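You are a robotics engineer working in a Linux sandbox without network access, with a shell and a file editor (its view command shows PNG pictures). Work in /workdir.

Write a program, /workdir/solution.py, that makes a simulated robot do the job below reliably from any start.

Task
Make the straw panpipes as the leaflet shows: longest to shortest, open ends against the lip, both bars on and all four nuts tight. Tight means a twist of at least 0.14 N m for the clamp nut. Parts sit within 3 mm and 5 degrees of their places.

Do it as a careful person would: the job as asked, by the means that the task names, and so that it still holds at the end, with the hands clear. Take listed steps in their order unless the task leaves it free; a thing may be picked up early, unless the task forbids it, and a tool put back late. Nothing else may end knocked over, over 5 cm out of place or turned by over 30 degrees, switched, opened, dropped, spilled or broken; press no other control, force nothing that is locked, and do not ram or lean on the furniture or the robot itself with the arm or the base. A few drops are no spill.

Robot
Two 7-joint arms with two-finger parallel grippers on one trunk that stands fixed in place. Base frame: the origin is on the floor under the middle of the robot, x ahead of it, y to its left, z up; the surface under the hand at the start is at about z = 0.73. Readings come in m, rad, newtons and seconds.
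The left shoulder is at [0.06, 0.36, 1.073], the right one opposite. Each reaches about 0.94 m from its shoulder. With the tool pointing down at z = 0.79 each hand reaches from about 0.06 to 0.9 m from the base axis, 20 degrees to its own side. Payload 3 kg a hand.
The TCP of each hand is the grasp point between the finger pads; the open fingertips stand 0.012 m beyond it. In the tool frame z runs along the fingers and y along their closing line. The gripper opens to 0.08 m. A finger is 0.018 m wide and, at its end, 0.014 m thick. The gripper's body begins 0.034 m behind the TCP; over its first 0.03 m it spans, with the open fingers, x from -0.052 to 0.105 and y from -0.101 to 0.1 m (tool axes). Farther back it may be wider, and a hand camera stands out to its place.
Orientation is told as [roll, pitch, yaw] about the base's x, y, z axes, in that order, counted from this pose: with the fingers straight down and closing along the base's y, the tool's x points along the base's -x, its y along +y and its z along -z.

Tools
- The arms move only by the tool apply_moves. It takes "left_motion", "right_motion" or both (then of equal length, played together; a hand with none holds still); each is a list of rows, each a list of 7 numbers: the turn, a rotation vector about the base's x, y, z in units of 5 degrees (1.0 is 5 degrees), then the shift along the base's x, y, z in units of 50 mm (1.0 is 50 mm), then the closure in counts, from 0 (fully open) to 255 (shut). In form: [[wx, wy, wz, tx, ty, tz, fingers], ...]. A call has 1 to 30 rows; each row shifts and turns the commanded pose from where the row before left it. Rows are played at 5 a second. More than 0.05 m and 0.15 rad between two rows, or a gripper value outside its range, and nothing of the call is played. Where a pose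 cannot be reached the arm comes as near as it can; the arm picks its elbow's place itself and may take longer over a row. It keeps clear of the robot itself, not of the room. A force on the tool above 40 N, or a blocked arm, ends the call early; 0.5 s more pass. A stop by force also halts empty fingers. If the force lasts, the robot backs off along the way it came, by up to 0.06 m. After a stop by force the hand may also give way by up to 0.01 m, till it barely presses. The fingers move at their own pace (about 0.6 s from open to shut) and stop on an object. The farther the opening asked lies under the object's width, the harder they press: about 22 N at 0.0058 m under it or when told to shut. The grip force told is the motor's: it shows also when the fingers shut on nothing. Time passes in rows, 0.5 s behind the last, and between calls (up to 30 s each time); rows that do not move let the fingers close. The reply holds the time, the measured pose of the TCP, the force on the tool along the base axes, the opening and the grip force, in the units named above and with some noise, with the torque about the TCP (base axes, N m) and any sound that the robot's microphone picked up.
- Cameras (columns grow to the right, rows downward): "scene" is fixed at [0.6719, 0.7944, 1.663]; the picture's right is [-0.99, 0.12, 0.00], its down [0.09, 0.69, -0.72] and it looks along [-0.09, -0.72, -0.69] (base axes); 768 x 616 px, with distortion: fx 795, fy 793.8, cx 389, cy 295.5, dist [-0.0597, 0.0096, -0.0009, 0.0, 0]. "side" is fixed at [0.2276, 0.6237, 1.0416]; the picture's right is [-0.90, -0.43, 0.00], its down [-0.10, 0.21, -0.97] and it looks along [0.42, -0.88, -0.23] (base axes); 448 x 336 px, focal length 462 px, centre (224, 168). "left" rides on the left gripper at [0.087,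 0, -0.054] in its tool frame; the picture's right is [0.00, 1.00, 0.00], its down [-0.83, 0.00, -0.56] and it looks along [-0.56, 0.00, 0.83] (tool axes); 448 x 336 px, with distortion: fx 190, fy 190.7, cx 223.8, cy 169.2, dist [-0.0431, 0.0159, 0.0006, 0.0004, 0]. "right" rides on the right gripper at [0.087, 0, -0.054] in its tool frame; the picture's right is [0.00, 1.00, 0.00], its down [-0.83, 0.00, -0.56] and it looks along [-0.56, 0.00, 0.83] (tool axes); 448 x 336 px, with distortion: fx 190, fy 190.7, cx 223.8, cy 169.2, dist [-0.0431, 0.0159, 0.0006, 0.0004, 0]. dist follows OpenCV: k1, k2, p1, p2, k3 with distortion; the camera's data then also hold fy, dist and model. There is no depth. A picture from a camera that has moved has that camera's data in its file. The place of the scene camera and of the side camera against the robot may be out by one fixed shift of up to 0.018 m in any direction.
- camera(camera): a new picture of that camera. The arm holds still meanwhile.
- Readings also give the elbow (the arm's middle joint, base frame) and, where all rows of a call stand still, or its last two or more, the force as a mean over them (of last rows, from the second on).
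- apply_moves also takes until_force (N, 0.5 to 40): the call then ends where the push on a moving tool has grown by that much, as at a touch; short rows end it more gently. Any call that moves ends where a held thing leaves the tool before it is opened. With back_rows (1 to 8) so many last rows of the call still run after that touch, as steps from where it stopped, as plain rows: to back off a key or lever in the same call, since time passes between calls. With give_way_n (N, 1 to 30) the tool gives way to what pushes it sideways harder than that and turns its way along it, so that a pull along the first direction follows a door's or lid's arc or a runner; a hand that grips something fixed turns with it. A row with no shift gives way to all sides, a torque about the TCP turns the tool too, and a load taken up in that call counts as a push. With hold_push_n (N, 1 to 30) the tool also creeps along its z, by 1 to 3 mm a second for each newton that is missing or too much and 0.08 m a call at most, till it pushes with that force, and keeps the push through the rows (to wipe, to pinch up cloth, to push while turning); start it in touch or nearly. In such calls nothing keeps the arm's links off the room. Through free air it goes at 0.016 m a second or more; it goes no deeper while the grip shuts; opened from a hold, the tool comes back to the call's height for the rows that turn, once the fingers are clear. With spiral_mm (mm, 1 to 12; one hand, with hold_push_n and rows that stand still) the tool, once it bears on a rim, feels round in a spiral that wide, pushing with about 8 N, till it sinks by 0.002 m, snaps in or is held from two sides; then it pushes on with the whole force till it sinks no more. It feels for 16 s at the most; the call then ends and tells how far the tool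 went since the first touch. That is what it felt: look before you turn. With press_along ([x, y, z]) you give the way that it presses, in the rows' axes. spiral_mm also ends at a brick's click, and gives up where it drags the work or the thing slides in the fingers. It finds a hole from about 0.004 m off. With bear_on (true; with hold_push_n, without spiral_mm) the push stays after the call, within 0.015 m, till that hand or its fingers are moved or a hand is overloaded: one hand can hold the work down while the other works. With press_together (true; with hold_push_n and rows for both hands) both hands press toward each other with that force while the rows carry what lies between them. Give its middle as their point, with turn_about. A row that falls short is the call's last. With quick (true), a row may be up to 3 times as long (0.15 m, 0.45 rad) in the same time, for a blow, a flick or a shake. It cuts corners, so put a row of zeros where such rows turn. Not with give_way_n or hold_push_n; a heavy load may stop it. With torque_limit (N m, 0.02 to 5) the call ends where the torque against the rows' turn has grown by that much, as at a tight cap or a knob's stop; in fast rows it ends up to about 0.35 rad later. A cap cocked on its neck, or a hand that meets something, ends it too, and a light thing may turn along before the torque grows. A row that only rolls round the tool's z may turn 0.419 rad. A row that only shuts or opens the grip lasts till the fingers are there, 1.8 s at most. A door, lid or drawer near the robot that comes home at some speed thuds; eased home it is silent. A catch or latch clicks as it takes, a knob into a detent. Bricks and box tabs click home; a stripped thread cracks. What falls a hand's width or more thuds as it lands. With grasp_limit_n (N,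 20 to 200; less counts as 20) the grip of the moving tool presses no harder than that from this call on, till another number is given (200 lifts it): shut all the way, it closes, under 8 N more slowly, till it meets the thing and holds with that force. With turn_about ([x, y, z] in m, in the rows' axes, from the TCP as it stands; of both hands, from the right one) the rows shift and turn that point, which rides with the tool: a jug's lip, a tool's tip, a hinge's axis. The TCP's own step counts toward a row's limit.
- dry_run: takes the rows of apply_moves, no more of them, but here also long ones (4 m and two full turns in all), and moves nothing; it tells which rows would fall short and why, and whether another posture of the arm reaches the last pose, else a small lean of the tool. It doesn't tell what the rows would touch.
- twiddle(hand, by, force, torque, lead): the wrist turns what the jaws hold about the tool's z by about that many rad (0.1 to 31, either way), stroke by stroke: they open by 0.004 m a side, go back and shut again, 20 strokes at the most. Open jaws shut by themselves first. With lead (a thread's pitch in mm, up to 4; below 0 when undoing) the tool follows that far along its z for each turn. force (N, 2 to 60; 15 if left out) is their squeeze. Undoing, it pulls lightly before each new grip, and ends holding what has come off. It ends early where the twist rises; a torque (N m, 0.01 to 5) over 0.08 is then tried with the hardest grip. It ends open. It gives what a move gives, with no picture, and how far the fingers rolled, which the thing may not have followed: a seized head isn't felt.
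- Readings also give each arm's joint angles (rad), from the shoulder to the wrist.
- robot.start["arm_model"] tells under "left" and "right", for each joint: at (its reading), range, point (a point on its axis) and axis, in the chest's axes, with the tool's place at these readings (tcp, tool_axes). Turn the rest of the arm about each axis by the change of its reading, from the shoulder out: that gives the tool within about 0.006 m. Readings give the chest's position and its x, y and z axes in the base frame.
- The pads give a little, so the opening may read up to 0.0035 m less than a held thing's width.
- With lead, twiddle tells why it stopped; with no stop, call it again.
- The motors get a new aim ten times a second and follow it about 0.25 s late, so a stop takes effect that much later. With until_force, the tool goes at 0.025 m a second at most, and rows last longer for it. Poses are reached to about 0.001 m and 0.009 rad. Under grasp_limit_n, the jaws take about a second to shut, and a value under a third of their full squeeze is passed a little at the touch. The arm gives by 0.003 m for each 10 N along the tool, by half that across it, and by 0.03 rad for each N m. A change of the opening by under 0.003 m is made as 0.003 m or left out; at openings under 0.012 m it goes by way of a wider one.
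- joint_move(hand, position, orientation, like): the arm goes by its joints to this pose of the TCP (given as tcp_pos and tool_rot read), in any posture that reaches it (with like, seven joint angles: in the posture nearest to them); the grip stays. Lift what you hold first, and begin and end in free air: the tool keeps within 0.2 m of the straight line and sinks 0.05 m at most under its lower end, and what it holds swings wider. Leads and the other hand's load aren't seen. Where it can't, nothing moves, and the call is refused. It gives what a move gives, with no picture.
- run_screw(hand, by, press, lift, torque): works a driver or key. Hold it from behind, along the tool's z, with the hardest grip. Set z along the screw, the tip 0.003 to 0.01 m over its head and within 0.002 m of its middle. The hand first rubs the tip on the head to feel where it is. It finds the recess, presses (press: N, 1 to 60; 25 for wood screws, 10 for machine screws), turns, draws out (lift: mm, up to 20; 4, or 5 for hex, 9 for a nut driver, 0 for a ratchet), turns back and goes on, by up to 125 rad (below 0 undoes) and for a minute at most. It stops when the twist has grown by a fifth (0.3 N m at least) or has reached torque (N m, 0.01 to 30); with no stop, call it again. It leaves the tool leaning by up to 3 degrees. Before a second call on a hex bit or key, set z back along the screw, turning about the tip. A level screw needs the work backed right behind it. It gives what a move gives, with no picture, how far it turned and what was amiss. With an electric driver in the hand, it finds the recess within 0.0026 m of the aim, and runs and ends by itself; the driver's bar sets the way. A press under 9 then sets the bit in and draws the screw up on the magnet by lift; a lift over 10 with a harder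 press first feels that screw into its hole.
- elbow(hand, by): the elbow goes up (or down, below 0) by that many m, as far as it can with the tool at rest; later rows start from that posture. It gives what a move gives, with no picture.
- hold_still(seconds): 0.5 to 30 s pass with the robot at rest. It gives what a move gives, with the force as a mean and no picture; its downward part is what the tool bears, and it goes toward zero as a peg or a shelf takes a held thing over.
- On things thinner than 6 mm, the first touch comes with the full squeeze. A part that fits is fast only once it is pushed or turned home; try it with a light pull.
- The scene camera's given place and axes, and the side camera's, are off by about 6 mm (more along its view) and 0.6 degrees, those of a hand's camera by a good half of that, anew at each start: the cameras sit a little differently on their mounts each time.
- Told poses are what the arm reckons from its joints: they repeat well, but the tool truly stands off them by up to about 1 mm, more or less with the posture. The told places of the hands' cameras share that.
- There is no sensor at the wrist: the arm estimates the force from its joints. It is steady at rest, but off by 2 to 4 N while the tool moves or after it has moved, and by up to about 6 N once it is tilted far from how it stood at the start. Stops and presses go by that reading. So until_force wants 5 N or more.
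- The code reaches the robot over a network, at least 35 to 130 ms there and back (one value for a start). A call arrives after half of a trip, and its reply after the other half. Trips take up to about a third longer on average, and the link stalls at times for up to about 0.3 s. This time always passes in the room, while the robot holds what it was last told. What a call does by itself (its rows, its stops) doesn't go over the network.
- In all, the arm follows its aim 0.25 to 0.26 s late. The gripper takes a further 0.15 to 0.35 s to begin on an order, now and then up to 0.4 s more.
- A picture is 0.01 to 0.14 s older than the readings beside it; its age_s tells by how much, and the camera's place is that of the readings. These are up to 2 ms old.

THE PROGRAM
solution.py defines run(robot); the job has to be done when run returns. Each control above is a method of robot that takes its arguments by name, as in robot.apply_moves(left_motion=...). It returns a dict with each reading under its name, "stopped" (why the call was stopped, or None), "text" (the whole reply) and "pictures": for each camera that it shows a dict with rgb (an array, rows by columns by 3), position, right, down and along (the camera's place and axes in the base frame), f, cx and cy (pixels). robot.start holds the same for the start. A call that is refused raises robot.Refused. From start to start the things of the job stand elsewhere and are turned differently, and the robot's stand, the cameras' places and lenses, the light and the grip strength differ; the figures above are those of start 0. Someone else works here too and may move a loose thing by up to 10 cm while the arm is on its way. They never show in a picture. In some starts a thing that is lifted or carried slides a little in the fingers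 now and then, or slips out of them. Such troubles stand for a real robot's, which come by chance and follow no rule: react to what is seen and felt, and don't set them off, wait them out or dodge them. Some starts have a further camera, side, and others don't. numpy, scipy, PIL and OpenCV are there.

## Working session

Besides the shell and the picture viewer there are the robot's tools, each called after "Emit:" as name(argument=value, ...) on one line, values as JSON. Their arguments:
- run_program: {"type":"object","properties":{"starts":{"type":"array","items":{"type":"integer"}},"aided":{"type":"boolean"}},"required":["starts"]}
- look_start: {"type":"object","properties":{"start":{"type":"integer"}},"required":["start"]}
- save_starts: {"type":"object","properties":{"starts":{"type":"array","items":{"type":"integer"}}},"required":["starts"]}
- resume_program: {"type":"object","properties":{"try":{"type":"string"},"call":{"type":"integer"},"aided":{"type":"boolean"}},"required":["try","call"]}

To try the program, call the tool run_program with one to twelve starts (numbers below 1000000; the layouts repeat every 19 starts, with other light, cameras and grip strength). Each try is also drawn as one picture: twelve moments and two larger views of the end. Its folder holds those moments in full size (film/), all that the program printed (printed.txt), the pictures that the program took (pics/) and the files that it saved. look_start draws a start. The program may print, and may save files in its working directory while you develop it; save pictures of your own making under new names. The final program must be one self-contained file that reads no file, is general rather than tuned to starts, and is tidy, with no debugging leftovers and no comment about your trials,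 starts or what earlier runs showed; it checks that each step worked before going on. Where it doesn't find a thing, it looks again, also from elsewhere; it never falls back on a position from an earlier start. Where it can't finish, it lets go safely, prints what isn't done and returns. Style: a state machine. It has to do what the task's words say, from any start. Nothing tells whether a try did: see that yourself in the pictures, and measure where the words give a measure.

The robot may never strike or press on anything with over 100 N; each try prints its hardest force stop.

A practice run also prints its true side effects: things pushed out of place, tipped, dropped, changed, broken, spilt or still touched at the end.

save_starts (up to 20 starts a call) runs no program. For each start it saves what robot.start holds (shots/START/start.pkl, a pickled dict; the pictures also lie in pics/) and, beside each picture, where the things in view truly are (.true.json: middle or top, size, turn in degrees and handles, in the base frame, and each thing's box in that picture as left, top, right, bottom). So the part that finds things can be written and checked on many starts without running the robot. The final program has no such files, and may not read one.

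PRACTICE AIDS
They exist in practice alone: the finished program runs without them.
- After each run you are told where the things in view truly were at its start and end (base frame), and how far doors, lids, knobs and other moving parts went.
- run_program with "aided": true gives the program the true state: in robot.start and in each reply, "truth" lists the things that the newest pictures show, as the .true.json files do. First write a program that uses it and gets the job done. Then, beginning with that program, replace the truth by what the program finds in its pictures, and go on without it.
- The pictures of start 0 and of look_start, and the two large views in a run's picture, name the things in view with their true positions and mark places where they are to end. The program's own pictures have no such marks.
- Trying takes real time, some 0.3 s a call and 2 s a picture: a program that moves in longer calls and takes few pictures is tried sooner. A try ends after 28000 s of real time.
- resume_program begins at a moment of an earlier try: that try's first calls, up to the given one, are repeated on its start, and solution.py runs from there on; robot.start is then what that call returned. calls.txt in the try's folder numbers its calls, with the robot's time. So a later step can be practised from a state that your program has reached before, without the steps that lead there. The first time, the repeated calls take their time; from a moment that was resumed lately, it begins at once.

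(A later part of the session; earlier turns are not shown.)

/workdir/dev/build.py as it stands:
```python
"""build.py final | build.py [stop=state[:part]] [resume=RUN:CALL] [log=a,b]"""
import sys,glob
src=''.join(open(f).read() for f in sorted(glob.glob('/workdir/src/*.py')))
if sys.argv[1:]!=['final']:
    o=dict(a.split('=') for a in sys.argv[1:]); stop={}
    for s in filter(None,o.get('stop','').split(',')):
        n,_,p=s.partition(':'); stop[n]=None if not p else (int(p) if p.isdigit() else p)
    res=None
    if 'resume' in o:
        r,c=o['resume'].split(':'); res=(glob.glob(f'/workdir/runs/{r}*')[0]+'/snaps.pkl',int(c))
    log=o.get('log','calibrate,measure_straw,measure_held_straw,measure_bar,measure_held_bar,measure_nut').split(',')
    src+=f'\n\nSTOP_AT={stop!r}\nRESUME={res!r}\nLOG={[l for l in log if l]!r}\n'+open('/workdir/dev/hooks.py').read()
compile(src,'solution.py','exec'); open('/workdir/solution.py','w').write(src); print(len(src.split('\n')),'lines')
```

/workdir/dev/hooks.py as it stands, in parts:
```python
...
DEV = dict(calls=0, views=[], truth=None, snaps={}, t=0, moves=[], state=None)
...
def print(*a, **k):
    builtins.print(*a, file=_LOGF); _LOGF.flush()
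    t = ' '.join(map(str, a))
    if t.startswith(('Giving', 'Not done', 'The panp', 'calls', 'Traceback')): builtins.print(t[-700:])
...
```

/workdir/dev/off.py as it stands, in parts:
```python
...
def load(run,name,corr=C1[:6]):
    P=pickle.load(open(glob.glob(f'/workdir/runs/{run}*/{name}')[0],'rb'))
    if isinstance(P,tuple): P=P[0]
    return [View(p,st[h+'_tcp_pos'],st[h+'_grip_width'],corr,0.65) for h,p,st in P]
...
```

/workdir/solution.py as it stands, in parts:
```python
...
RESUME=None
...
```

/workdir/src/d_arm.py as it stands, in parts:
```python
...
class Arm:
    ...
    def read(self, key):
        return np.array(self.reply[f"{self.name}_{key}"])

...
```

```bash
cd /workdir; sed -n 1,400p src/e_job.py
```

```text
# ---------------------------------------------------------------------------------------------- the job

Grasp = namedtuple("Grasp", "arm pose direct")  # direct: the same hand can take the part on to its place


class Job:
    """The state machine. Each state does one step and returns the next state, or None at the end."""

    TRIES = 8
    DRAW_IN = 0.04      # the frame is drawn so far from the leaflet, to make room for the hand
    STRAW_GRIP = 0.039  # from the open end
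    FRAME_TURN = 1.2 * DEG  # the loose frame turns along with a nut only under a twist well over TIGHT
    BAR_GRIP = 0.068    # from the first hole, which thus stays in the camera's view
    TIPPING = (-20 * DEG, 48 * DEG)  # the pitches between which the hand's body stays off the table
    # For the right arm: the place looked at on the frame, the distance, and the hand's pitch and yaw in degrees.
    CALIBRATION_VIEWS = [(0, 0, 0.26, 20, 0), (0, 0.15, 0.2, 0, -70), (0, 0.16, 0.17, 0, -20), (0, 0.13, 0.17, 0, 90),
                         (0, 0, 0.17, 10, 140), (0, -0.17, 0.17, 0, 90), (0, -0.16, 0.17, 0, 20), (0.05, 0, 0.17, 0, 0)]

    def __init__(self, robot):
        self.arms = [Arm(robot, "right"), Arm(robot, "left")]
        self.arm = None                 # the arm at work; the other one is parked
        self.frame = self.first_place = self.home = None
        self.overviews = []
        self.tries = Counter()
        self.part = self.held = self.gap = None
        self.overhang = 0.0             # how far the far end of a held straw or bar stands out from the fingers
        self.straws_laid, self.bars_on, self.bar_astray = 0, [], False
        self.turned = [None] * 4        # how far each stud's nut has been run down
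        self.tight = [False] * 4
        self.put_aside = []             # the place of a nut that has just been set down

    def run(self):
        state = self.find_frame
        try:
            while state:
                try:
                    state = state()
                except Hitch as hitch:
                    print(f"{state.__name__}: {hitch}")
                    self.count(state.__name__ + " failed", self.part)
                    state = self.recover
        except GiveUp as reason:
            print(f"Giving up: {reason}.")
            for step in (self.recover, self.park):
                try:
                    step()
                except Hitch as hitch:
                    print(hitch)
        self.report()

    def count(self, *what):
        """Counts a try at something, and returns how many went before it."""
        self.tries[what] += 1
        if self.tries[what] > self.TRIES:
            raise GiveUp(f"too many tries ({', '.join(map(str, what))})")
        return self.tries[what] - 1

    def report(self):
        missing = [f"{11 - self.straws_laid} straws"] if self.straws_laid < 11 else []
        missing += [f"the {name} bar" for name in BARS if name not in self.bars_on]
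        missing += [f"the {name} nut" for name, tight in zip(STUD_NAMES, self.tight) if not tight]
        print("Not done: " + ", ".join(missing) + "." if missing else "The panpipes are finished.")

    # ------------------------------------------------------------------------------------------ moving about

    def can(self, arm, pose, overhang=0.0):
        """Whether an arm reaches a pose with its hand, and the end of a rod in it, clear of the leaflet."""
        if self.first_place is None:
            return arm.reaches(pose)
        points = np.vstack([HAND_CORNERS @ tool_axes(*pose[3:]).T, overhang * direction(pose[4])])
        x, y, z = local(self.first_place, pose[:3] + points).T
        room = np.maximum(LEAFLET_X + (z + PLATE) * np.tan(LEAFLET_LEAN) - x, np.abs(y) - LEAFLET_HALF_WIDTH)
        return arm.reaches(pose) and room.min() > 0.008

    def travel(self, goal, opening=None):
        """Up, across and down to a pose; the way across is drawn in toward the robot till it is clear."""
        arm, goal = self.arm, self.arm.wound(goal)
        arm.rise()
        overhang = self.overhang if arm.holds_something else 0.0
        arm.opening = arm.opening if opening is None else opening
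        ends = np.array([arm.pose, above(goal)])
        inward = np.c_[[0.45, 0.15 * arm.side] - ends[:, :2], np.zeros((2, 3))]
        ways = [ends + share * inward for share in (0, 0.1, 0.2, 0.4, 0.6, 0.8, 1)]
        clear = (way for way in ways if all(self.can(arm, pose, overhang) for pose in np.linspace(*way, 20)[1:-1]))
        arm.go(*next(clear, ways[-1]), ends[1])
        if goal[2] < TRAVEL_Z:
            arm.creep(goal)

    def park(self):
        if self.arm:
            self.travel(np.array([0.42, 0.52 * self.arm.side, TABLE_Z + 0.25, 0, 0]), OPEN)

    def use(self, arm):
        """Makes an arm the one at work, with the other one out of its way and its camera calibrated."""
        if arm is not self.arm:
            self.park()
            self.arm = arm
        if not arm.calibrated and self.frame is not None:
            self.calibrate_camera()

    def by_preference(self):
        return sorted(self.arms, key=lambda arm: arm is not self.arm)

    def nearest_arm(self, point):
        return min(self.arms, key=lambda arm: np.linalg.norm(point[:3] - arm.shoulder))

    def use_for(self, pose):
        """Goes on with the arm at work if it reaches a pose, else with the nearest one."""
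        self.use(self.arm if self.arm.reaches(pose) else self.nearest_arm(pose))

    def toward_shoulder(self, rod):
        """The level direction across a straw or bar that leads to the working arm's side of it."""
        across = direction(rod[3] + np.pi / 2)
        return across if (self.arm.shoulder - rod[:3]) @ across > 0 else -across

    def bare_table(self, x=0.0, y=0.0):
        """A place on the table before the rest of the bars, within reach of both hands."""
        return place(self.home, [-0.2 + x, 0.08 + y, -PLATE])

    def pick(self, plan, opening, widths, squeeze, overhang=0.0):
        """Grips a part that has one of some widths, and lifts it. Returns the pose in which it was gripped."""
        self.use(plan.arm)
        arm, pose = plan.arm, plan.pose
        self.travel(raised(pose, 0.015), opening)
        if not arm.feel(pose) and arm.tcp[2] > pose[2] + 0.004:
            raise Hitch("something is in the way of the fingers")
        gripped = arm.now
        arm.grip(SHUT, grasp_limit_n=squeeze)
        found = arm.read("grip_width")
        if not any(width - 0.0035 < found < width + 0.0015 for width in widths):
            arm.grip(opening)
            raise Hitch(f"the fingers closed to {1000 * found:.0f} mm")
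        self.overhang = overhang
        arm.rise()
        return gripped

    def put_down(self, pose, opening):
        """Lowers what the hand holds till it is at a pose or touches, and lets go of it."""
        self.travel(above(pose))
        self.arm.feel(self.arm.wound(pose))
        self.arm.grip(opening)
        self.held, self.overviews = None, []

    # ------------------------------------------------------------------------------------------ looking

    def view_of(self, target, distance):
        """A view of a place by the arm that gets closest to it."""
        def stand(arm):
            poses = [arm.pose_to_see(target, distance, pitch * DEG, arm.heading(target) / 2) for pitch in (20, 10, 0)]
            return next((pose for pose in poses if arm.reaches(pose)), poses[-1])

        self.use(next((arm for arm in self.by_preference() if arm.reaches(stand(arm))),
                      self.nearest_arm(target)))
        self.travel(self.arm.within_reach(stand(self.arm)), OPEN)
        return self.arm.look()

    def search(self, spot, places):
        """Yields what spot(view) finds: in the overviews at hand, and then in new ones of the given places."""
        for view in reversed(self.overviews):
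            yield from spot(view)
        self.overviews = self.overviews[-1:] if self.straws_laid < 11 else []
        for x, y in places + [(0.05, 0.0), (-0.17, -0.18), (-0.17, 0.18), (0.1, -0.48), (0.1, 0.48), (0.2, 0.0)]:
            self.overviews.append(self.view_of(place(self.first_place, [x, y, 0]), 0.32))
            yield from spot(self.overviews[-1])

    def may_be_loose(self, view, points, colour):
        """At which points a colour in a view is neither the leaflet's, nor a label's, nor that of a fitted part."""
        def seen_at(height):
            rays = points - view.eye
            return local(self.frame, view.eye + rays * (self.frame[2] + height - view.eye[2]) / rays[..., 2:])

        x, y, _ = np.moveaxis(local(self.first_place, points), -1, 0)
        taken = (x > LEAFLET_X) & (np.abs(y) < LEAFLET_HALF_WIDTH + 0.2 * x - 0.04)
        taken |= (np.abs(seen_at(0)[..., :2]) < [0.014, 0.135]).all(-1)
        for number, length in enumerate(STRAW_LENGTHS[:self.straws_laid]):
            off = seen_at(STRAW_Z)[..., :2] - [LIP_X + length / 2, SLOT_Y[number]]
            taken |= (np.abs(off) < [length / 2 + 0.01, 0.012]).all(-1) & (NOTES[number] == colour)
        for stud, turned in zip(STUDS, self.turned):
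            taken |= (np.linalg.norm((seen_at(NUT_Z - 0.005) - stud)[..., :2], axis=-1) < 0.022) & (turned is not None)
        return ~taken

    def track_frame(self, view):
        """Takes the frame's pose from the labels in a view, if they are where they should be."""
        found = locate_frame(view, self.frame)
        if found:
            self.frame = found[0]
        return found is not None

    def over_frame(self, back=0.0, height=0.0):
        return np.r_[place(self.frame, [0.11 - back, 0, 0.145 + height]), 10 * DEG, self.frame[3]]

    def hover(self, seat):
        """Brings the held straw or bar near seat(), clear of the labels, and finds them afresh. Returns the view."""
        for again in (False, True):
            if again:
                self.look_at_frame()
            self.travel(above(pose_to_bring(*self.held, seat())) + np.r_[0.012 * direction(self.frame[3]), 0, 0])
            view = self.arm.look()
            if self.track_frame(view):
                break
        return view

    def look_at_frame(self):
        """Takes a view of the whole frame and finds it there, searching farther off if it has moved."""
        arm = self.arm
        for back, height in ((0, 0), (0.06, 0.1)):
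            pose = self.over_frame(back, height)
            if arm.holds_something and self.part in BARS:
                pose[4] += 90 * DEG
            self.travel(arm.within_reach(pose), None if arm.holds_something else OPEN)
            view = arm.look()
            for reach, turn in ((0.025, 8 * DEG), (0.15, 30 * DEG)):
                pose, count = match_labels(view, self.frame, reach, turn)
                found = locate_frame(view, pose, loose=True) if count > 3.5 else None
                if found:
                    self.frame = found[0]
                    if height == 0:
                        return view
                    break
        raise Hitch("the frame is not where it was")

    def calibrate_camera(self):
        """Finds how the working arm's camera sits on its mount, from the letters as seen from several sides."""
        arm, sightings, woods = self.arm, [], []
        mirror = -arm.side
        for x, y, distance, pitch, yaw in self.CALIBRATION_VIEWS:
            target = place(self.frame, [x, mirror * y, 0])
            pose = arm.within_reach(arm.pose_to_see(target, distance, pitch * DEG, self.frame[3] + mirror * yaw * DEG))
            if not self.can(arm, pose):
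                continue
            self.travel(pose, OPEN)
            view = arm.look()
            found = locate_frame(view, self.frame, 0.02)
            if found:
                sightings.append((view, *found[1:]))
                corners = place(self.frame, grid(span(0.004, 0.001), [-0.148, -0.143, 0.143, 0.148]))
                woods += list(view.at(view.hsv, corners[view.sees(corners)])[:, 1]) if view.sees(corners).any() else []
        if len(sightings) < 3:
            raise Hitch(f"the {arm.name} camera sees too few letters")
        correction, frame, scatter = calibrate(sightings, self.frame)
        if scatter > 0.8:
            raise Hitch(f"the views of the {arm.name} camera do not agree")
        arm.correction, arm.calibrated, self.frame = correction, True, frame
        arm.wood = float(np.clip(np.median(woods), 0.5, 0.68)) if woods else arm.wood

    # ------------------------------------------------------------------------------------------ states: the frame

    def find_frame(self):
        for arm in self.arms[::-1]:
            self.use(arm)
        for x, y in ((0.65, -0.2), (0.65, 0.15), (0.5, -0.45), (0.45, 0.0)):
            guess = np.array([x, y, TABLE_Z + PLATE, 0.0])
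            pose, count = match_labels(self.view_of(guess[:3], 0.33), guess, 0.25, 40 * DEG)
            if count > 5:
                self.frame = self.first_place = pose
                self.use(self.nearest_arm(pose))
                self.first_place = self.frame.copy()
                self.home = np.r_[place(self.frame, [-self.DRAW_IN, 0, 0]), self.frame[3]]
                return self.inspect
        raise GiveUp("the frame is nowhere to be seen")

    def inspect(self):
        """Looks at the frame and chooses the first step that is not done."""
        self.use_for(self.over_frame())
        view = self.look_at_frame()
        if not self.bars_on and not self.bar_astray:
            for number in range(11):
                self.straws_laid, self.part = number, number
                self.gap = gap_to_lip(view, self.frame, number)
                if self.gap is None:
                    too_far = number == 0 and local(self.home, self.frame[:3])[0] > 0.008
                    return self.draw_frame_in if too_far and self.tries["draw in",] < 3 else self.fetch_straw
                if abs(self.gap) > 0.0015 + 0.0002 * self.tries["seat", number]:
                    return self.seat_straw
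            self.straws_laid = 11
        for name in BARS:
            if name not in self.bars_on:
                self.part = name
                if not bar_is_on(view, self.frame, name):
                    return self.fetch_bar
                self.bars_on.append(name)
                self.bar_astray = False
        middle = STUDS.mean(0)
        drift = np.linalg.norm((place(self.frame, middle) - place(self.home, middle))[:2])
        if (drift > 0.008 or abs(wrap(self.frame[3] - self.home[3])) > 2.5 * DEG) and self.tries["square",] < self.TRIES:
            return self.square_frame
        for stud in range(4):
            self.part = stud
            if self.turned[stud] is None:
                return self.fetch_nut
            if not self.tight[stud]:
                return self.run_nut_down
        return self.finish

    def recover(self):
        """After a hitch: puts what the hand still holds on the bare table and gets the hand clear."""
        arm = self.arm
        if arm.holds_something and self.held is not None:
            self.put_down(np.r_[self.bare_table() + 0.017 * UP, 0, self.home[3] + 70 * DEG], 0.035)
        elif arm.opening == SHUT:
            arm.grip(float(arm.read("grip_width")) + 0.006)
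        self.held, self.overviews = None, []
        arm.rise()
        return self.find_frame if self.home is None else self.inspect

    def draw_frame_in(self):
        """Hooks the open fingers behind the front rail and draws the frame away from the leaflet."""
        self.count("draw in")
        hook = np.r_[place(self.frame, [0.05, 0.012, 0.0145]), 0, self.frame[3]]
        way = np.r_[(local(self.home, self.frame[:3])[0] + 0.0035) * direction(self.frame[3]), 0, 0]
        self.use_for(hook)
        self.travel(hook, OPEN)
        hook = self.arm.wound(hook)
        self.arm.push(hook - way, step=0.004, until_force=15)
        self.arm.push(hook - 0.92 * way, settle=0)
        self.frame[:3] -= 0.92 * way[:3]
        return self.inspect

    def square_frame(self):
        """Takes the frame by its front bar and slides it back to its working place."""
        self.count("square")
        handle = STUDS[list(BARS["white"])].mean(0) + (BAR_Z + 0.005) * UP
        here, there = (np.r_[place(pose, handle), 0, pose[3] + 90 * DEG] for pose in (self.frame, self.home))
        there[2] = here[2]
        self.use(self.nearest_arm(here))
        self.travel(here, 0.026)
        self.arm.grip(SHUT, grasp_limit_n=200)
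        self.arm.push(*np.linspace(self.arm.wound(here), self.arm.wound(there), 9)[1:], step=0.005, until_force=15)
        self.arm.grip(0.026)
        self.frame = np.r_[self.home[:2], self.frame[2], self.home[3]]
        return self.inspect

    def finish(self):
        self.park()
        return None

    # ------------------------------------------------------------------------------------------ states: straws

    def straw_release(self, number):
        """Where a straw is let go: just over its notches and a little short of the lip."""
        return seat_of_straw(self.frame, number) + np.r_[0.005 * direction(self.frame[3]) + 0.0115 * UP, 0, 0]

    def plan_straw(self, straw, number, grip):
        """The hand and pose to take a straw with; it leans no more than its reach calls for."""
        plans = []
        for lean in np.array([0, -5, -10, -15]) * DEG:
            pitch = np.clip(lean - straw[4], -15 * DEG, 25 * DEG)
            pose = np.r_[point_on(straw, grip) + (tip_drop(pitch + straw[4]) - 0.004) * UP, pitch, straw[3]]
            release = pose_to_bring(straw, pose, self.straw_release(number))
            for arm in self.by_preference():
                if self.can(arm, pose):
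                    plans.append(Grasp(arm, arm.wound(pose), self.can(arm, release) and abs(release[3]) < 17 * DEG))
        return max(plans, key=lambda plan: plan.direct, default=None)

    def fetch_straw(self):
        number = self.part
        grip = min(self.STRAW_GRIP + 0.014 * (self.count("straw", number) // 2), STRAW_LENGTHS[number] - 0.02)

        def spot(view):
            rough = spot_straw(view, number, self.may_be_loose)
            return [] if rough is None else [rough]

        for rough in self.search(spot, [(0.02, -0.3), (0.02, 0.31)]):
            straw, plan = self.close_look_at_straw(rough, number, grip)
            if plan:
                break
        else:
            raise Hitch(f"the {NOTES[number]} straw is nowhere within reach")
        self.pick(plan, 0.026, [2 * STRAW_RADIUS], 20, STRAW_LENGTHS[number] - grip)
        self.held = (straw, plan.pose)
        return self.lay_straw if plan.direct else self.set_straw_aside

    def close_look_at_straw(self, rough, number, grip):
        """Measures a straw from beside and from over it; gives its pose and how to take it."""
        plan = self.plan_straw(rough, number, grip)
        if plan is None:
            return None, None
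        self.use(plan.arm)
        shift = 0.075 * self.toward_shoulder(rough) + 0.16 * UP
        self.travel(self.arm.within_reach(plan.pose + np.r_[shift, 0, 0]), OPEN)
        beside = self.arm.look()
        rough = spot_straw(beside, number, self.may_be_loose)
        plan = None if rough is None else self.plan_straw(rough, number, grip)
        if plan is None:
            return None, None
        self.use(plan.arm)
        self.travel(raised(plan.pose, 0.066), 0.05)
        straw = measure_straw([beside, self.arm.look()], rough, number)
        return straw, None if straw is None else self.plan_straw(straw, number, grip)

    def set_straw_aside(self):
        """Lays the straw level on the bare table, where either hand can take it afresh."""
        goal = np.r_[self.bare_table(-0.085) + (STRAW_RADIUS + 0.001) * UP, self.home[3] - 55 * DEG, 0.0]
        pose = pose_to_bring(*self.held, goal)
        pose[3] = np.clip(pose[3], -15 * DEG, 25 * DEG)
        pose[2] = max(pose[2], TABLE_Z + 0.002 + tip_drop(pose[3]))
        self.put_down(pose, 0.02)
        return self.fetch_straw
```

```bash
cd /workdir; sed -n 400,760p src/e_job.py; cat dev/hooks.py; cat dev/sum.py
```

```text
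        return self.fetch_straw

    def lay_straw(self):
        arm, number = self.arm, self.part
        view = self.hover(lambda: self.straw_release(number))
        now = arm.now
        expected = carried(*self.held, now)
        straw = measure_held_straw(view, expected, number) if arm.holds_something else None
        if straw is None:
            raise Hitch("the straw is not in the fingers as it was")
        straw[3] = expected[3]
        straw[4] = straw[4] if abs(straw[4]) > 2 * DEG else 0.0
        release = pose_to_bring(straw, now, self.straw_release(number))
        release[2] = max(release[2], self.frame[2] + STRAW_Z + STRAW_RADIUS + 0.0015 + tip_drop(release[3]))
        self.held = (straw, now)
        if abs(release[3]) > 19 * DEG or not self.can(arm, release):
            return self.set_straw_aside
        arm.go(above(release), settle=0)
        arm.creep(release)
        arm.grip(0.017)
        self.held, self.gap = None, 0.006
        return self.seat_straw

    def seat_straw(self):
        """Presses the shut fingertips on the straw and strokes it up to the lip, or back off the lip's top."""
        number = self.part
        deeper = 0.0005 * min(self.count("seat", number), 3)
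        top = place(self.frame, [LIP_X + 0.043, SLOT_Y[number], STRAW_Z + STRAW_RADIUS])
        touches = [np.r_[top + tip_drop(pitch) * UP, pitch, self.frame[3]] for pitch in np.array([0, -5, -10, -15]) * DEG]
        self.use_for(touches[-1])
        arm = self.arm
        touch = arm.wound(next((pose for pose in touches if arm.reaches(pose)), touches[-1]))
        way = np.r_[(np.clip(self.gap, -0.01, 0.02) + np.copysign(0.003, self.gap)) * direction(self.frame[3]), 0, 0]
        if np.linalg.norm(arm.tcp - touch[:3]) > 0.02:
            self.travel(raised(touch, 0.006), SHUT)
        else:
            arm.creep(raised(touch, 0.006))
            arm.grip(SHUT)
        pressed = raised(touch, -0.0023 - deeper)
        arm.push(pressed, pressed, pressed - way, step=0.002)
        return self.inspect

    # ------------------------------------------------------------------------------------------ states: bars

    def plan_bar(self, bar):
        pose = np.r_[point_on(bar, self.BAR_GRIP) + 0.004 * UP, np.clip(-bar[4], -12 * DEG, 12 * DEG), bar[3]]
        release = pose_to_bring(bar, pose, seat_of_bar(self.frame, self.part))
        plans = [Grasp(arm, arm.wound(pose), self.can(arm, release)) for arm in self.by_preference()
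                 if self.can(arm, pose)]
        return max(plans, key=lambda plan: plan.direct, default=None)

    def fetch_bar(self):
        name = self.part
        self.count("bar", name)
        self.overviews = []

        def spot(view):
            rough = spot_bar(view, name, lambda points: local(self.first_place, points)[..., 0] < LEAFLET_X)
            if rough is None:
                return []
            return [rough, np.r_[point_on(rough, hole_distance(name)), rough[3] - np.pi, 0.0]]

        for rough in self.search(spot, [(-0.1, 0.0)]):
            plan = self.plan_bar(rough)
            if plan is None:
                continue
            self.use(plan.arm)
            views = []
            for aside, height in ((0.06, 0.09), (0.0, 0.065)):
                shift = aside * self.toward_shoulder(rough) - 0.025 * direction(rough[3]) + height * UP
                self.travel(self.arm.within_reach(plan.pose + np.r_[shift, 0, 0]), OPEN)
                views.append(self.arm.look())
            bar = measure_bar(views, rough)
            plan = None if bar is None else self.plan_bar(bar)
            if plan:
                break
        else:
            raise Hitch(f"the {name} bar is nowhere within reach")
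        self.pick(plan, 0.029, [BAR_WIDTH, BAR_HEIGHT], 200, hole_distance(name) + BAR_END - self.BAR_GRIP)
        self.held, self.bar_astray = (bar, plan.pose), True
        on_frame = local(self.frame, point_on(bar, np.array([0.0, hole_distance(name)])))[:, 0].max() > 0.01
        if self.arm.read("grip_width") < BAR_WIDTH - 0.0035:
            return self.roll_bar_over
        return self.lay_bar if plan.direct and (self.bars_on or not on_frame) else self.set_bar_aside

    def put_bar_on_table(self, height):
        """Lays the held bar on the bare table, and returns the pose of the hand that lets go of it."""
        yaw = self.home[3] + 90 * DEG
        goal = np.r_[self.bare_table() - 0.2 * direction(yaw) + (height + 0.001) * UP, yaw, 0.0]
        pose = pose_to_bring(*self.held, goal)
        pose[3] = np.clip(pose[3], -15 * DEG, 25 * DEG)
        pose[2] = max(pose[2], TABLE_Z + 0.002 + tip_drop(pose[3]))
        self.put_down(pose, 0.026)
        self.bar_astray = False
        return self.arm.wound(pose)

    def set_bar_aside(self):
        """Lays the bar on the bare table, so that the straws can be checked before it is taken afresh."""
        self.put_bar_on_table(BAR_HEIGHT)
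        return self.inspect

    def roll_bar_over(self):
        """Stands a bar that is on its side on the bare table, and strokes across its top till it falls flat."""
        top = self.put_bar_on_table(BAR_WIDTH)
        top[2:4] = TABLE_Z + BAR_WIDTH + FINGERTIP, 0.0
        self.arm.creep(raised(top, 0.008))
        self.arm.grip(SHUT)
        pressed = raised(top, -0.002)
        self.arm.push(pressed, pressed + np.r_[0.025 * direction(self.home[3]), 0, 0], step=0.002)
        return self.inspect

    def check_held_bar(self, view):
        """Takes the bar's place in the fingers from a new view, and returns the bar's pose."""
        now = self.arm.now
        bar = measure_held_bar(view, carried(*self.held, now)) if self.arm.holds_something else None
        if bar is None:
            raise Hitch("the bar is not in the fingers as it was")
        self.held = (bar, now)
        return bar

    def lay_bar(self):
        """Brings the holes over the studs and lowers the bar; lets go only once it is seen to be down on both."""
        arm, name = self.arm, self.part
        for swing in np.array([0, 0.4, -0.4, 0.8, -0.8]) * DEG:
            self.check_held_bar(self.hover(lambda: seat_of_bar(self.frame, name)))
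            seat = seat_of_bar(self.frame, name)
            release = raised(pose_to_bring(*self.held, seat + [0, 0, 0, swing, 0]), 0.001)
            if abs(release[3]) > 15 * DEG:
                break
            release[2] = max(release[2], seat[2] - BAR_HEIGHT + 0.0015 + tip_drop(release[3]))
            arm.home_in(raised(release, 0.026))
            arm.feel(release)
            bar = self.check_held_bar(arm.look())
            if (point_on(bar, np.array([0.0, hole_distance(name)]))[:, 2] < seat[2] + 0.012).all():
                arm.grip(0.025)
                self.held = None
                return self.inspect
        return self.set_bar_aside

    # ------------------------------------------------------------------------------------------ states: nuts

    @staticmethod
    def nut_grip(nut, pitch, yaw):
        """The pose that has a nut between the pads, with the fingertips just over what it lies on."""
        tilt = nut_tilt(nut)
        under = min(0.005 if 5 * DEG < tilt < 55 * DEG else 0.007, nut_drop(tilt) - 0.002, nut[2] - TABLE_Z - 0.002)
        return np.r_[nut[:3] - (tip_drop(pitch) - under) / np.cos(pitch) * tool_axes(pitch, yaw)[:, 2], pitch, yaw]

    def nut_on_stud(self, stud):
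        """The pose of a nut that has just caught a stud's thread."""
        return np.r_[place(self.frame, STUDS[stud] + NUT_Z * UP), 0, 0]

    def grip_over_stud(self, arm, stud, pitch):
        """The pose, from the side of the arm's shoulder, in which a hand can set a nut on a stud; or None."""
        nut = self.nut_on_stud(stud)
        poses = [self.nut_grip(nut, pitch, arm.heading(nut) + swing * DEG) for swing in (0, 15, -15, 30, -30)]
        return next((pose for pose in poses if self.can(arm, pose)), None)

    def grips_of_nut(self, nut, yaws, pitches):
        """Yields each arm and pose, the likeliest first, that can take a nut."""
        for yaw in yaws:
            for pitch in np.array(pitches) * DEG:
                for arm in self.by_preference():
                    pose = arm.wound(self.nut_grip(nut, pitch, yaw))
                    if self.can(arm, pose):
                        yield arm, pose

    def plan_nut(self, nut, stud, attempt):
        """The hand and pose to take a nut with; None if it is out of reach."""
        tilt = nut_tilt(nut)
        if tilt < 30 * DEG:  # the fingers close along the racks' rails, unless that has failed before
            first = (0, 45, -45, 90)[attempt % 4]
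            yaws = self.first_place[3] + np.array(sorted(range(-60, 61, 15), key=lambda yaw: abs(yaw - first))) * DEG
            plans = [Grasp(arm, pose, tilt < 5 * DEG and self.grip_over_stud(arm, stud, pose[3]) is not None)
                     for arm, pose in self.grips_of_nut(nut, yaws, (0, -5, -10, -15))]
            if plans:
                return max(plans, key=lambda plan: plan.direct)

        def slant_left(plan):
            upright = upright_pitch(nut, plan.pose)
            return max(abs(upright - np.clip(upright, *self.TIPPING)), 25 * DEG)

        yaws = np.arange(4) * np.pi / 2 + (bearing(nut_axis(nut)) if np.sin(tilt) > 0.4 else self.home[3] + attempt)
        plans = [Grasp(arm, pose, False)
                 for arm, pose in self.grips_of_nut(nut, yaws, (0, -10, 10, -20, 20, 25, 30, 35, 40))]
        return min(plans, key=slant_left, default=None)

    def fetch_nut(self):
        stud = self.part
        attempt, side = self.count("nut", stud), np.sign(STUDS[stud, 1])

        def spot(view):
            points = [point for point in spot_nuts(view, self.may_be_loose)
                      if abs(local(self.first_place, point)[1]) < 0.52]
            return sorted(points, key=lambda point: point[0])

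        candidates, self.put_aside, self.overviews = self.put_aside, [], []
        for rough in chain(candidates, self.search(spot, [(0.14, 0.29 * side), (0.14, -0.29 * side)])):
            views = self.close_views(rough)
            nut = measure_nut(views, rough)
            if nut is None or not self.may_be_loose(views[0], nut[:3], "red"):
                continue
            for other in range(4):
                if self.has_caught(nut, other):
                    self.turned[other] = self.turned_at_most(nut, other)
                    return self.inspect
            plan = self.plan_nut(nut, stud, attempt)
            if plan:
                break
        else:
            raise Hitch("no loose nut is within reach")
        gripped = self.pick(plan, 0.034, [2 * NUT_RADIUS + 0.001, NUT_STAND + KNOB / 2, KNOB], 200)
        self.held = ((nut[:3] - gripped[:3]) @ tool_axes(*plan.pose[3:]) * [1, 0, 1], upright_pitch(nut, plan.pose))
        return self.start_nut if plan.direct and self.arm.read("grip_width") > 0.018 else self.set_nut_aside

    def close_views(self, point):
        """Two views of a place, from as near as the hand gets."""
        views = []
        self.use(next((arm for arm in self.by_preference() if np.linalg.norm((point - arm.shoulder)[:2]) < 0.8),
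                      self.nearest_arm(point)))
        arm = self.arm
        for swing in (35, -35):
            poses = [arm.pose_to_see(point, distance, pitch * DEG, arm.heading(point) + swing * DEG)
                     for distance, pitch in ((0.14, 0), (0.17, -10), (0.21, -10), (0.26, -10))]
            self.travel(next((pose for pose in poses if self.can(arm, pose)), arm.within_reach(poses[-1])), OPEN)
            views.append(arm.look())
        return views

    def has_caught(self, nut, stud):
        off = nut - self.nut_on_stud(stud)
        return np.linalg.norm(off[:2]) < 0.005 and -0.011 < off[2] < 0.002

    def turned_at_most(self, nut, stud):
        """How far a nut on a stud may have been run down, to judge by its height."""
        return np.clip((self.nut_on_stud(stud)[2] - nut[2] + 0.0005) / THREAD_PITCH * 2 * np.pi, 0, FREE_TURN)

    def set_nut_aside(self):
        """Sets the nut on the bare table, tipped toward upright as far as the table lets the hand lean."""
        offset, upright = self.held
        spot = self.bare_table(-0.01, 0.05 * (self.count("nut aside", self.part) % 3 - 1))
        pitch, yaw = np.clip(upright, *self.TIPPING), self.home[3] - self.arm.side * 90 * DEG
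        axes = tool_axes(pitch, yaw)
        pose = np.r_[spot + (nut_drop(pitch - upright) + 0.0015) * UP - axes @ offset, pitch, yaw]
        lowest = min((HAND_CORNERS @ axes.T)[:, 2].min() - 0.003, -tip_drop(pitch) - 0.0015)
        pose[2] = max(pose[2], TABLE_Z - lowest)
        self.put_down(pose, 0.034)
        self.put_aside = [spot + NUT_STAND * UP]
        return self.fetch_nut

    def start_nut(self):
        """Sets the nut over its stud, feeling round for the hole if it stays on top."""
        arm, stud, offset = self.arm, self.part, self.held[0]
        pitch = arm.pose[3]
        view = self.look_at_frame()
        if not arm.holds_something:
            raise Hitch("the nut is not in the fingers")
        shift, pose = measure_held_nut(view, offset, pitch), self.grip_over_stud(arm, stud, pitch)
        if pose is None or shift is None:
            return self.set_nut_aside
        pose[:3] = self.nut_on_stud(stud)[:3] - tool_axes(*pose[3:]) @ (offset + shift) - 0.0007 * UP
        self.travel(raised(pose, 0.009))
        for hop in ((0, 0), (1, 0), (-1, 0), (0, 1), (0, -1), (1, 1), (-1, 1), (1, -1), (-1, -1), (2, 0), (-2, 0)):
            down = arm.wound(pose) + np.r_[spin(pose[4]) @ [*hop, 0] * 0.0016, 0, 0]
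            arm.go(raised(arm.pose, max(down[2] + 0.009 - arm.pose[2], 0)), raised(down, 0.009), step=0.005)
            arm.push(down, step=0.002)
            if arm.tcp[2] < down[2] + 0.0025:
                self.held, self.turned[stud] = None, 0.0
                arm.grip(0.03)
                return self.run_nut_down
        return self.set_nut_aside

    def lose_track_of_nut(self, stud, why):
        """Has the next search for a nut begin at its stud."""
        self.turned[stud], self.put_aside = None, [self.nut_on_stud(stud)[:3]]
        raise Hitch(why)

    def see_nut_on_stud(self, stud):
        """Measures the nut between the open fingers from two sides."""
        arm, views = self.arm, []
        for swing in (-35, 35):
            arm.go(np.r_[arm.pose[:4], arm.heading(arm.pose) + swing * DEG], step=0.005)
            views.append(arm.look())
        guess = raised(self.nut_on_stud(stud), -THREAD_PITCH * self.turned[stud] / (2 * np.pi))
        nut, share = fit_outline(views, nut_outline, guess, [0.002, 0.002, 0.002, 0.1, 0.1], (6, 3, 1.5))
        if share < 0.5 or nut_tilt(nut) > 6 * DEG or not self.has_caught(nut, stud):
            self.lose_track_of_nut(stud, "the nut has not caught the thread")
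        return nut

    def go_round_nut(self, stud):
        """Brings the open fingers round a nut on its stud. Returns the first and the last yaw of a stroke."""
        middle = self.nut_on_stud(stud)[:3]
        middle[2] = self.frame[2] + BAR_Z + 0.005
        for pitch in np.array([0, 0, -8, -12, -16]) * DEG:
            for arm in self.by_preference():
                centre = np.r_[middle + tip_drop(pitch) * UP, pitch, 0.0]
                for mean, half in ((arm.middle_yaw(middle), 2.5), (arm.heading(middle), 0.75)):
                    if all(self.can(arm, centre + [0, 0, 0, 0, yaw]) for yaw in mean + span(half, half / 8)):
                        if arm is not self.arm or np.linalg.norm(arm.tcp - centre[:3]) > 0.01:
                            self.use(arm)
                            self.look_at_frame()
                            centre[:2] = self.nut_on_stud(stud)[:2]
                            self.travel(above(centre) + [0, 0, 0, 0, arm.heading(middle)], 0.03)
                        arm.creep(np.r_[centre[:4], arm.pose[4]])
                        centre[:2] = self.see_nut_on_stud(stud)[:2]
                        return centre, mean + half, mean - half
        raise GiveUp(f"the {STUD_NAMES[stud]} stud is out of reach")

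    def run_nut_down(self):
        """Turns the nut in long strokes till it is a little short of the bar."""
        stud = self.part
        self.count("run down", stud)
        centre, first, last = self.go_round_nut(stud)
        arm = self.arm
        arm.opening = 0.028
        arm.go(np.r_[centre[:4], arm.pose[4]], step=0.005)
        while self.turned[stud] < FREE_TURN - 0.1:
            stroke = min(first - last, FREE_TURN - self.turned[stud])
            arm.turn(first - arm.pose[4])
            self.grip_nut()
            self.turned[stud] += stroke
            arm.turn(-stroke)
            arm.grip(0.028)
        nut = self.see_nut_on_stud(stud)
        if nut[2] > self.nut_on_stud(stud)[2] - 0.0035:
            self.lose_track_of_nut(stud, "the nut has not gone down its stud")
        arm.go(np.r_[nut[:2], centre[2:4], arm.pose[4]], step=0.005)
        return self.tighten_nut

    def grip_nut(self):
        self.arm.grip(SHUT, grasp_limit_n=200)
        if not 0.018 < self.arm.read("grip_width") < 0.0235:
            raise Hitch("the nut is not between the fingers")

    def tighten_nut(self):
        """Twists the nut in small steps, bearing down on it, till the frame turns along or the twist is ample."""
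        arm, stud = self.arm, self.part
        heading, rest = arm.heading(arm.pose), arm.pose.copy()
        arm.go(np.r_[rest[:4], heading + 0.75], step=0.005)
        idle = np.median([arm.twist(-0.1) for _ in range(7)])
        for _ in range(8):
            arm.go(np.r_[rest[:4], heading + 0.75], step=0.005)
            self.grip_nut()
            arm.push(raised(arm.pose, -0.0025), step=0.002)
            before, turned, twists = frame_yaw(arm.look(), self.frame), 0.0, [0.0, 0.0]
            while arm.pose[4] > heading - 0.7 and turned < self.FRAME_TURN and min(twists[-2:]) < 2 * TIGHT:
                twists.append(arm.twist(-0.05 if max(twists[-5:]) > 0.09 else -0.11) - idle)
                turned = before - frame_yaw(arm.look(), self.frame)
            arm.grip(0.028)
            stud_place = place(self.frame, STUDS[stud])
            self.frame = np.r_[stud_place - spin(self.frame[3] - turned) @ STUDS[stud], self.frame[3] - turned]
            if min(twists[-2:]) >= 2 * TIGHT or (turned >= self.FRAME_TURN and max(twists) > TIGHT):
                print(f"The {STUD_NAMES[stud]} nut is tight: {max(twists):.2f} N m.")
                self.tight[stud] = True
            if self.tight[stud] or turned >= self.FRAME_TURN:
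                return self.inspect
        raise Hitch("the nut does not come tight")


def run(robot):
    Job(robot).run()


# ======== DEV HOOKS (not part of the final program) ========
import pickle, time, traceback, os
np.set_printoptions(precision=4, suppress=True, linewidth=200)
DEV = dict(calls=0, views=[], truth=None, snaps={}, t=0, moves=[], state=None)
import builtins
_LOGF = open('log.txt', 'w')
def print(*a, **k):
    builtins.print(*a, file=_LOGF); _LOGF.flush()
    t = ' '.join(map(str, a))
    if t.startswith(('Giving', 'Not done', 'The panp', 'calls', 'Traceback')): builtins.print(t[-700:])
class _Robot:
    def __init__(s, r): s.r = r; s.start = r.start; s.Refused = r.Refused
    def __getattr__(s, k):
        f = getattr(s.r, k)
        def call(**a):
            o = f(**a); DEV['calls'] += 1
            if 't' in o: DEV['t'] = o['t']
            if o.get('truth'): DEV['truth'] = o['truth']
            j = DEV.get('job')
            if j and j.arm and k != 'camera':
                n = j.arm.name; DEV['moves'].append((DEV['calls'], DEV['state'], n, j.arm.pose.copy(), j.arm.opening, {q: o.get(n + '_' + q) for q in ('tcp_pos', 'tool_rot', 'contact_force', 'torque', 'grip_width', 'joint angles')}, o.get('stopped'), np.array(a.get(n + '_motion', [[0] * 7])).sum(0), o.get('truth')))
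            if o.get('stopped'): print('   STOP', DEV['calls'], o['stopped'][:110])
            for l in o['text'].split('\n'):
                if 'sound' in l or 'heard' in l: print('   SOUND', DEV['calls'], l[:150])
            return o
        return call
_look = Arm.look
def look(s):
    pic = s.robot.camera(camera=s.name)["pictures"][s.name]
    a = (dict(pic), s.tcp, float(s.read("grip_width")), s.correction.copy(), s.wood)
    v = View(*a); v.n = DEV['calls']
    b = dict(pic); b.pop('rgb'); DEV['views'].append((DEV['calls'], s.name, b, *a[1:], DEV['job'].frame if DEV['job'].frame is None else DEV['job'].frame.copy(), DEV['state'], DEV['job'].part, DEV['truth'], s.reply.get(s.name + '_torque'), s.reply.get(s.name + '_contact_force')))
    return v
Arm.look = look
def _fmt(o):
    if isinstance(o, np.ndarray): return str(np.round(o * 1000, 1).tolist())
    if isinstance(o, (tuple, list)): return '(' + ' '.join(_fmt(x) for x in o) + ')'
    if isinstance(o, (float, np.floating)): return '%.1f' % (o * 1000)
    return str(o)
def _logged(name):
    f = globals()[name]
    def g(*a, **k):
        o = f(*a, **k); print('    ', DEV['calls'], name, _fmt(o)[:150]); return o
    globals()[name] = g
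for _n in LOG: _logged(_n)
_see = Job.see_nut_on_stud
def _see2(s, stud):
    o = _see(s, stud); print('    ', DEV['calls'], 'nut on stud, off', _fmt(o[:3] - s.nut_on_stud(stud)[:3]), _fmt(o[3:]), 'turned', s.turned[stud]); return o
Job.see_nut_on_stud = _see2
def _state(name):
    f = getattr(Job, name)
    def g(s):
        DEV['state'] = name
        d = {k: v for k, v in s.__dict__.items() if k not in ('arms', 'arm', 'overviews', 'find_frame')}
        DEV['snaps'][DEV['calls']] = pickle.dumps((name, d, [{k: v for k, v in a.__dict__.items() if k not in ('robot', 'reply')} for a in s.arms], s.arm and s.arm.name))
        print('[%d t=%.0f] %s %s %s' % (DEV['calls'], DEV['t'], name, s.part, s.arm and s.arm.name), _fmt(s.frame) if name in ('fetch_straw', 'fetch_bar', 'fetch_nut', 'finish', 'square_frame') else '')
        if name in STOP_AT and (STOP_AT[name] is None or STOP_AT[name] == s.part): return None
        return f(s)
    g.__name__ = name; setattr(Job, name, g)
for _n in 'find_frame inspect recover draw_frame_in square_frame finish fetch_straw set_straw_aside lay_straw seat_straw fetch_bar set_bar_aside roll_bar_over lay_bar fetch_nut set_nut_aside start_nut check_nut run_nut_down tighten_nut'.split():
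    if hasattr(Job, _n): _state(_n)
def run(robot):
    r = _Robot(robot)
    try:
        if RESUME:
            name, d, arms, cur = pickle.loads(pickle.load(open(RESUME[0], 'rb'))[RESUME[1]])
            DEV['calls'] = RESUME[1]
            st = dict(pickle.load(open('/workdir/shots/0/start.pkl', 'rb'))); st.update(r.hold_still(seconds=0.5)); r.start = st
            j = Job(r); j.__dict__.update(d)
            for a, x in zip(j.arms, arms):
                a.__dict__.update(x)
                if a.name == cur: j.arm = a
            j.find_frame = getattr(j, name)
        else: j = Job(r)
        DEV['job'] = j
        j.__dict__.setdefault('put_aside', [])
        j.run()
    except Exception: traceback.print_exc(); print(traceback.format_exc())
    finally:
        pickle.dump(DEV['views'], open('views.pkl', 'wb')); pickle.dump(DEV['snaps'], open('snaps.pkl', 'wb')); pickle.dump(DEV['moves'], open('moves.pkl', 'wb'))
        print('calls', DEV['calls'], 't', DEV['t'], 'cpu %.0f' % time.process_time())
import sys,glob,re
for d in sorted(glob.glob(f'/workdir/runs/{sys.argv[1]}*')):
    print('==',d.split('/')[-1]); L=open(d+'/log.txt').read().split('\n'); last='';n={}
    for l in L:
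        m=re.match(r'\[(\d+) t=(\d+)\] (\w+) (\S+) (\w+)',l)
        if m: last=f'{m[1]} {m[3]} {m[4]} {m[5][0]}'; n[m[3]]=n.get(m[3],0)+1; continue
        if l.startswith('    ') or not l: continue
        if 'STOP' in l and 'as much as was asked' in l: n['touch']=n.get('touch',0)+1; continue
        if 'is tight' in l: n.setdefault('Nm',[]).append(l.split()[-3]); continue
        print('  ',last,'|',l.strip()[:int(sys.argv[2]) if len(sys.argv)>2 else 110])
    print('  ',{k:v for k,v in n.items() if k not in('inspect','find_frame','finish','recover')})
```

```bash
cd /workdir; ls runs | tail -12; sed -n 309p runs/027_start22/calls.txt | cut -c1-200; python3 dev/build.py resume=027_start22:309 stop=run_nut_down:1 log=measure_nut,spot_nuts,measure_held_nut; grep -n "^\[" runs/027_start22/log.txt | tail -30 | cut -c1-100
```

```text
026_start10
026_start12
026_start18
026_start7
027_start10
027_start12
027_start18
027_start20
027_start21
027_start22
027_start23
027_start7
309 473.3 s camera
1791 lines
109:[282 t=437] inspect white right 
112:[285 t=442] fetch_bar black right [591.7, -219.9, 736.1, 3.1]
115:[296 t=458] lay_bar black right 
118:[306 t=469] inspect black right 
120:[309 t=473] fetch_nut 0 right [591.7, -220.2, 736.1, 2.7]
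125:[322 t=493] recover 0 right 
126:[323 t=494] inspect 0 right 
127:[325 t=496] fetch_nut 0 right [591.7, -220.1, 736.1, 3.1]
132:[338 t=516] recover 0 right 
133:[339 t=517] inspect 0 right 
134:[341 t=520] fetch_nut 0 right [591.4, -220.3, 736.1, 2.8]
139:[354 t=539] recover 0 right 
140:[355 t=541] inspect 0 right 
141:[357 t=543] fetch_nut 0 right [591.6, -220.0, 736.1, 3.1]
146:[370 t=562] recover 0 right 
147:[371 t=564] inspect 0 right 
148:[373 t=566] fetch_nut 0 right [591.7, -220.4, 736.1, 2.1]
153:[386 t=586] recover 0 right 
154:[387 t=587] inspect 0 right 
155:[389 t=589] fetch_nut 0 right [591.6, -220.4, 736.1, 3.2]
160:[402 t=609] recover 0 right 
161:[403 t=610] inspect 0 right 
162:[405 t=613] fetch_nut 0 right [591.5, -220.2, 736.1, 2.2]
167:[418 t=633] recover 0 right 
168:[419 t=634] inspect 0 right 
169:[421 t=636] fetch_nut 0 right [591.6, -220.2, 736.1, 3.2]
174:[434 t=656] recover 0 right 
175:[435 t=658] inspect 0 right 
176:[437 t=660] fetch_nut 0 right [591.9, -220.3, 736.1, 3.8]
178:[437 t=660] recover 0 right 
```

Emit:
resume_program(try="027_start22", call=309, aided=true)

```text
start 22: the program ran to its end; ended at 704 s after 174 calls; force stops 0; side effects: none; picture: runs/028_start22/film.png
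truly, at the start (base frame, m): panpipe frame middle [0.723, -0.22, 0.752], turned -90.0 degrees; long straw pipe middle [0.656, -0.477, 0.75], turned -90.0 degrees; long straw pipe middle [0.644, 0.121, 0.75], turned -90.0 degrees; long straw pipe middle [0.633, -0.603, 0.75], turned -90.0 degrees; long straw pipe middle [0.628, 0.205, 0.75], turned -90.0 degrees; long straw pipe middle [0.619, 0.037, 0.75], turned -90.0 degrees; long straw pipe middle [0.612, -0.519, 0.749], turned -90.0 degrees; long straw pipe middle [0.604, -0.005, 0.75], turned -90.0 degrees; short straw pipe middle [0.601, 0.163, 0.75], turned -90.0 degrees; short straw pipe middle [0.595, -0.561, 0.75], turned -90.0 degrees; short straw pipe middle [0.59, 0.079, 0.75], turned -90.0 degrees; short straw pipe middle [0.587, -0.435, 0.75], turned -90.0 degrees; clamp bar middle [0.534, -0.224, 0.748], turned -87.0 degrees; clamp bar middle [0.578, -0.222, 0.748], turned -87.0 degrees; clamp nut middle [0.708, 0.001, 0.743], turned -38.0 degrees; clamp nut middle [0.798, -0.465, 0.743], turned -90.0 degrees
truly, at the end (base frame, m): panpipe frame middle [0.682, -0.22, 0.752], turned -90.0 degrees; long straw pipe middle [0.717, -0.1, 0.748], turned -91.0 degrees; long straw pipe middle [0.704, -0.124, 0.748], turned -91.0 degrees; long straw pipe middle [0.694, -0.148, 0.748], turned -91.0 degrees; long straw pipe middle [0.688, -0.172, 0.748], turned -91.0 degrees; long straw pipe middle [0.679, -0.196, 0.748], turned -91.0 degrees; long straw pipe middle [0.671, -0.22, 0.748], turned -90.0 degrees; long straw pipe middle [0.664, -0.243, 0.748], turned -90.0 degrees; short straw pipe middle [0.66, -0.267, 0.748], turned -90.0 degrees; short straw pipe middle [0.654, -0.291, 0.748], turned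 -90.0 degrees; short straw pipe middle [0.649, -0.315, 0.748], turned -91.0 degrees; short straw pipe middle [0.646, -0.34, 0.748], turned -90.0 degrees; clamp bar middle [0.621, -0.219, 0.759], turned -91.0 degrees; clamp bar middle [0.714, -0.221, 0.759], turned -109.0 degrees; clamp nut middle [0.766, -0.072, 0.771], turned -24.0 degrees; clamp nut middle [0.798, -0.465, 0.743], turned -90.0 degrees
Not done: the front left nut, the rear right nut, the front right nut.
calls 483 t 703.9 cpu 9
```

```bash
cd /workdir; cut -c1-170 runs/028_start22/log.txt
```

```text
[310 t=474] fetch_nut 0 right [591.7, -220.2, 736.1, 2.7]
     312 spot_nuts ([612.8, 325.0, 743.0] [684.8, 353.0, 743.0] [708.8, 1.0, 743.0] [718.8, 335.0, 743.0] [780.8, 147.0, 743.0])
     319 measure_nut [708.2, 0.8, 744.3, -22.4, 32.1]
[325 t=500] start_nut 0 right 
     327 measure_held_nut [-0.4, -0.0, -0.1]
[332 t=510] run_nut_down 0 right 
     337 nut on stud, off [0.6, -0.6, -0.6] [-3.1, -2.7] turned 0.0
     374 nut on stud, off [1.1, -0.9, -6.4] [-5.5, 3.1] turned 35.5
[375 t=596] tighten_nut 0 right 
The rear left nut is tight: 0.32 N m.
[443 t=642] inspect 0 right 
[446 t=645] fetch_nut 1 right [591.1, -219.8, 736.1, -9.3]
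     448 spot_nuts ([614.4, 325.0, 743.0] [720.4, 335.0, 743.0] [782.4, 149.0, 743.0])
     470 measure_nut [779.8, 147.9, 744.6, 3.8, 38.6]
[476 t=693] start_nut 1 left 
     478 measure_held_nut [-0.8, 0.0, -0.2]
[483 t=704] run_nut_down 1 left 
Not done: the front left nut, the rear right nut, the front right nut.
calls 483 t 703.9 cpu 9
```

```bash
cd /workdir; python3 - <<'E'
s=open('dev/hooks.py').read()
s=s.replace("""            name, d, arms, cur = pickle.loads(pickle.load(open(RESUME[0], 'rb'))[RESUME[1]])
            DEV['calls'] = RESUME[1]
""","""            R = min(RESUME, key=lambda x: abs(x[2] - robot.start['t']))
            name, d, arms, cur = pickle.loads(pickle.load(open(R[0], 'rb'))[R[1]])
            DEV['calls'] = R[1]
""")
open('dev/hooks.py','w').write(s)
s=open('dev/build.py').read()
s=s.replace("""        r,c=o['resume'].split(':'); res=(glob.glob(f'/workdir/runs/{r}*')[0]+'/snaps.pkl',int(c))
""","""        res=[]
        for x in o['resume'].split(','):
            r,c=x.split(':'); d=glob.glob(f'/workdir/runs/{r}*')[0]
            t=[float(l.split()[1]) for l in open(d+'/calls.txt') if l.split()[0]==c][0]
            res.append((d+'/snaps.pkl',int(c),t))
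        print(res)
""")
open('dev/build.py','w').write(s)
E
python3 dev/build.py resume=027_start12:491,027_start10:541,027_start7:418 stop=run_nut_down log=measure_nut,measure_held_nut,measure_bar,measure_held_bar; grep -n "^\[" runs/027_start12/log.txt | sed -n 48,75p | cut -c1-70
```

```text
[('/workdir/runs/027_start12/snaps.pkl', 491, 724.7), ('/workdir/runs/027_start10/snaps.pkl', 541, 844.9), ('/workdir/runs/027_start7/snaps.pkl', 418, 618.5)]
1792 lines
101:[275 t=447] lay_straw 10 right 
103:[280 t=453] seat_straw 10 right 
104:[283 t=458] inspect 10 right 
106:[286 t=462] fetch_bar white right [591.8, -170.4, 736.1, 4.9]
109:[297 t=478] lay_bar white right 
112:[307 t=489] inspect white right 
115:[310 t=494] fetch_bar black right [591.7, -170.0, 736.1, 4.7]
118:[321 t=510] lay_bar black right 
126:[346 t=538] inspect black right 
128:[349 t=542] fetch_nut 0 right [591.2, -169.8, 736.1, 4.1]
131:[365 t=571] start_nut 0 left 
133:[372 t=582] run_nut_down 0 left 
136:[420 t=675] tighten_nut 0 right 
138:[488 t=722] inspect 0 right 
139:[491 t=725] fetch_nut 1 right [591.0, -169.8, 736.1, 2.7]
142:[503 t=750] set_nut_aside 1 left 
143:[506 t=758] fetch_nut 1 left [591.0, -169.8, 736.1, 2.7]
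149:[541 t=814] start_nut 1 right 
151:[548 t=825] run_nut_down 1 right 
154:[591 t=905] tighten_nut 1 right 
156:[716 t=986] inspect 1 right 
157:[719 t=989] fetch_nut 2 right [590.5, -168.2, 736.1, -6.3]
160:[734 t=1012] start_nut 2 right 
162:[741 t=1023] run_nut_down 2 right 
165:[784 t=1106] tighten_nut 2 right 
167:[868 t=1161] inspect 2 right 
168:[871 t=1164] fetch_nut 3 right [591.1, -166.8, 736.1, -17.0]
175:[900 t=1207] set_nut_aside 3 right 
```

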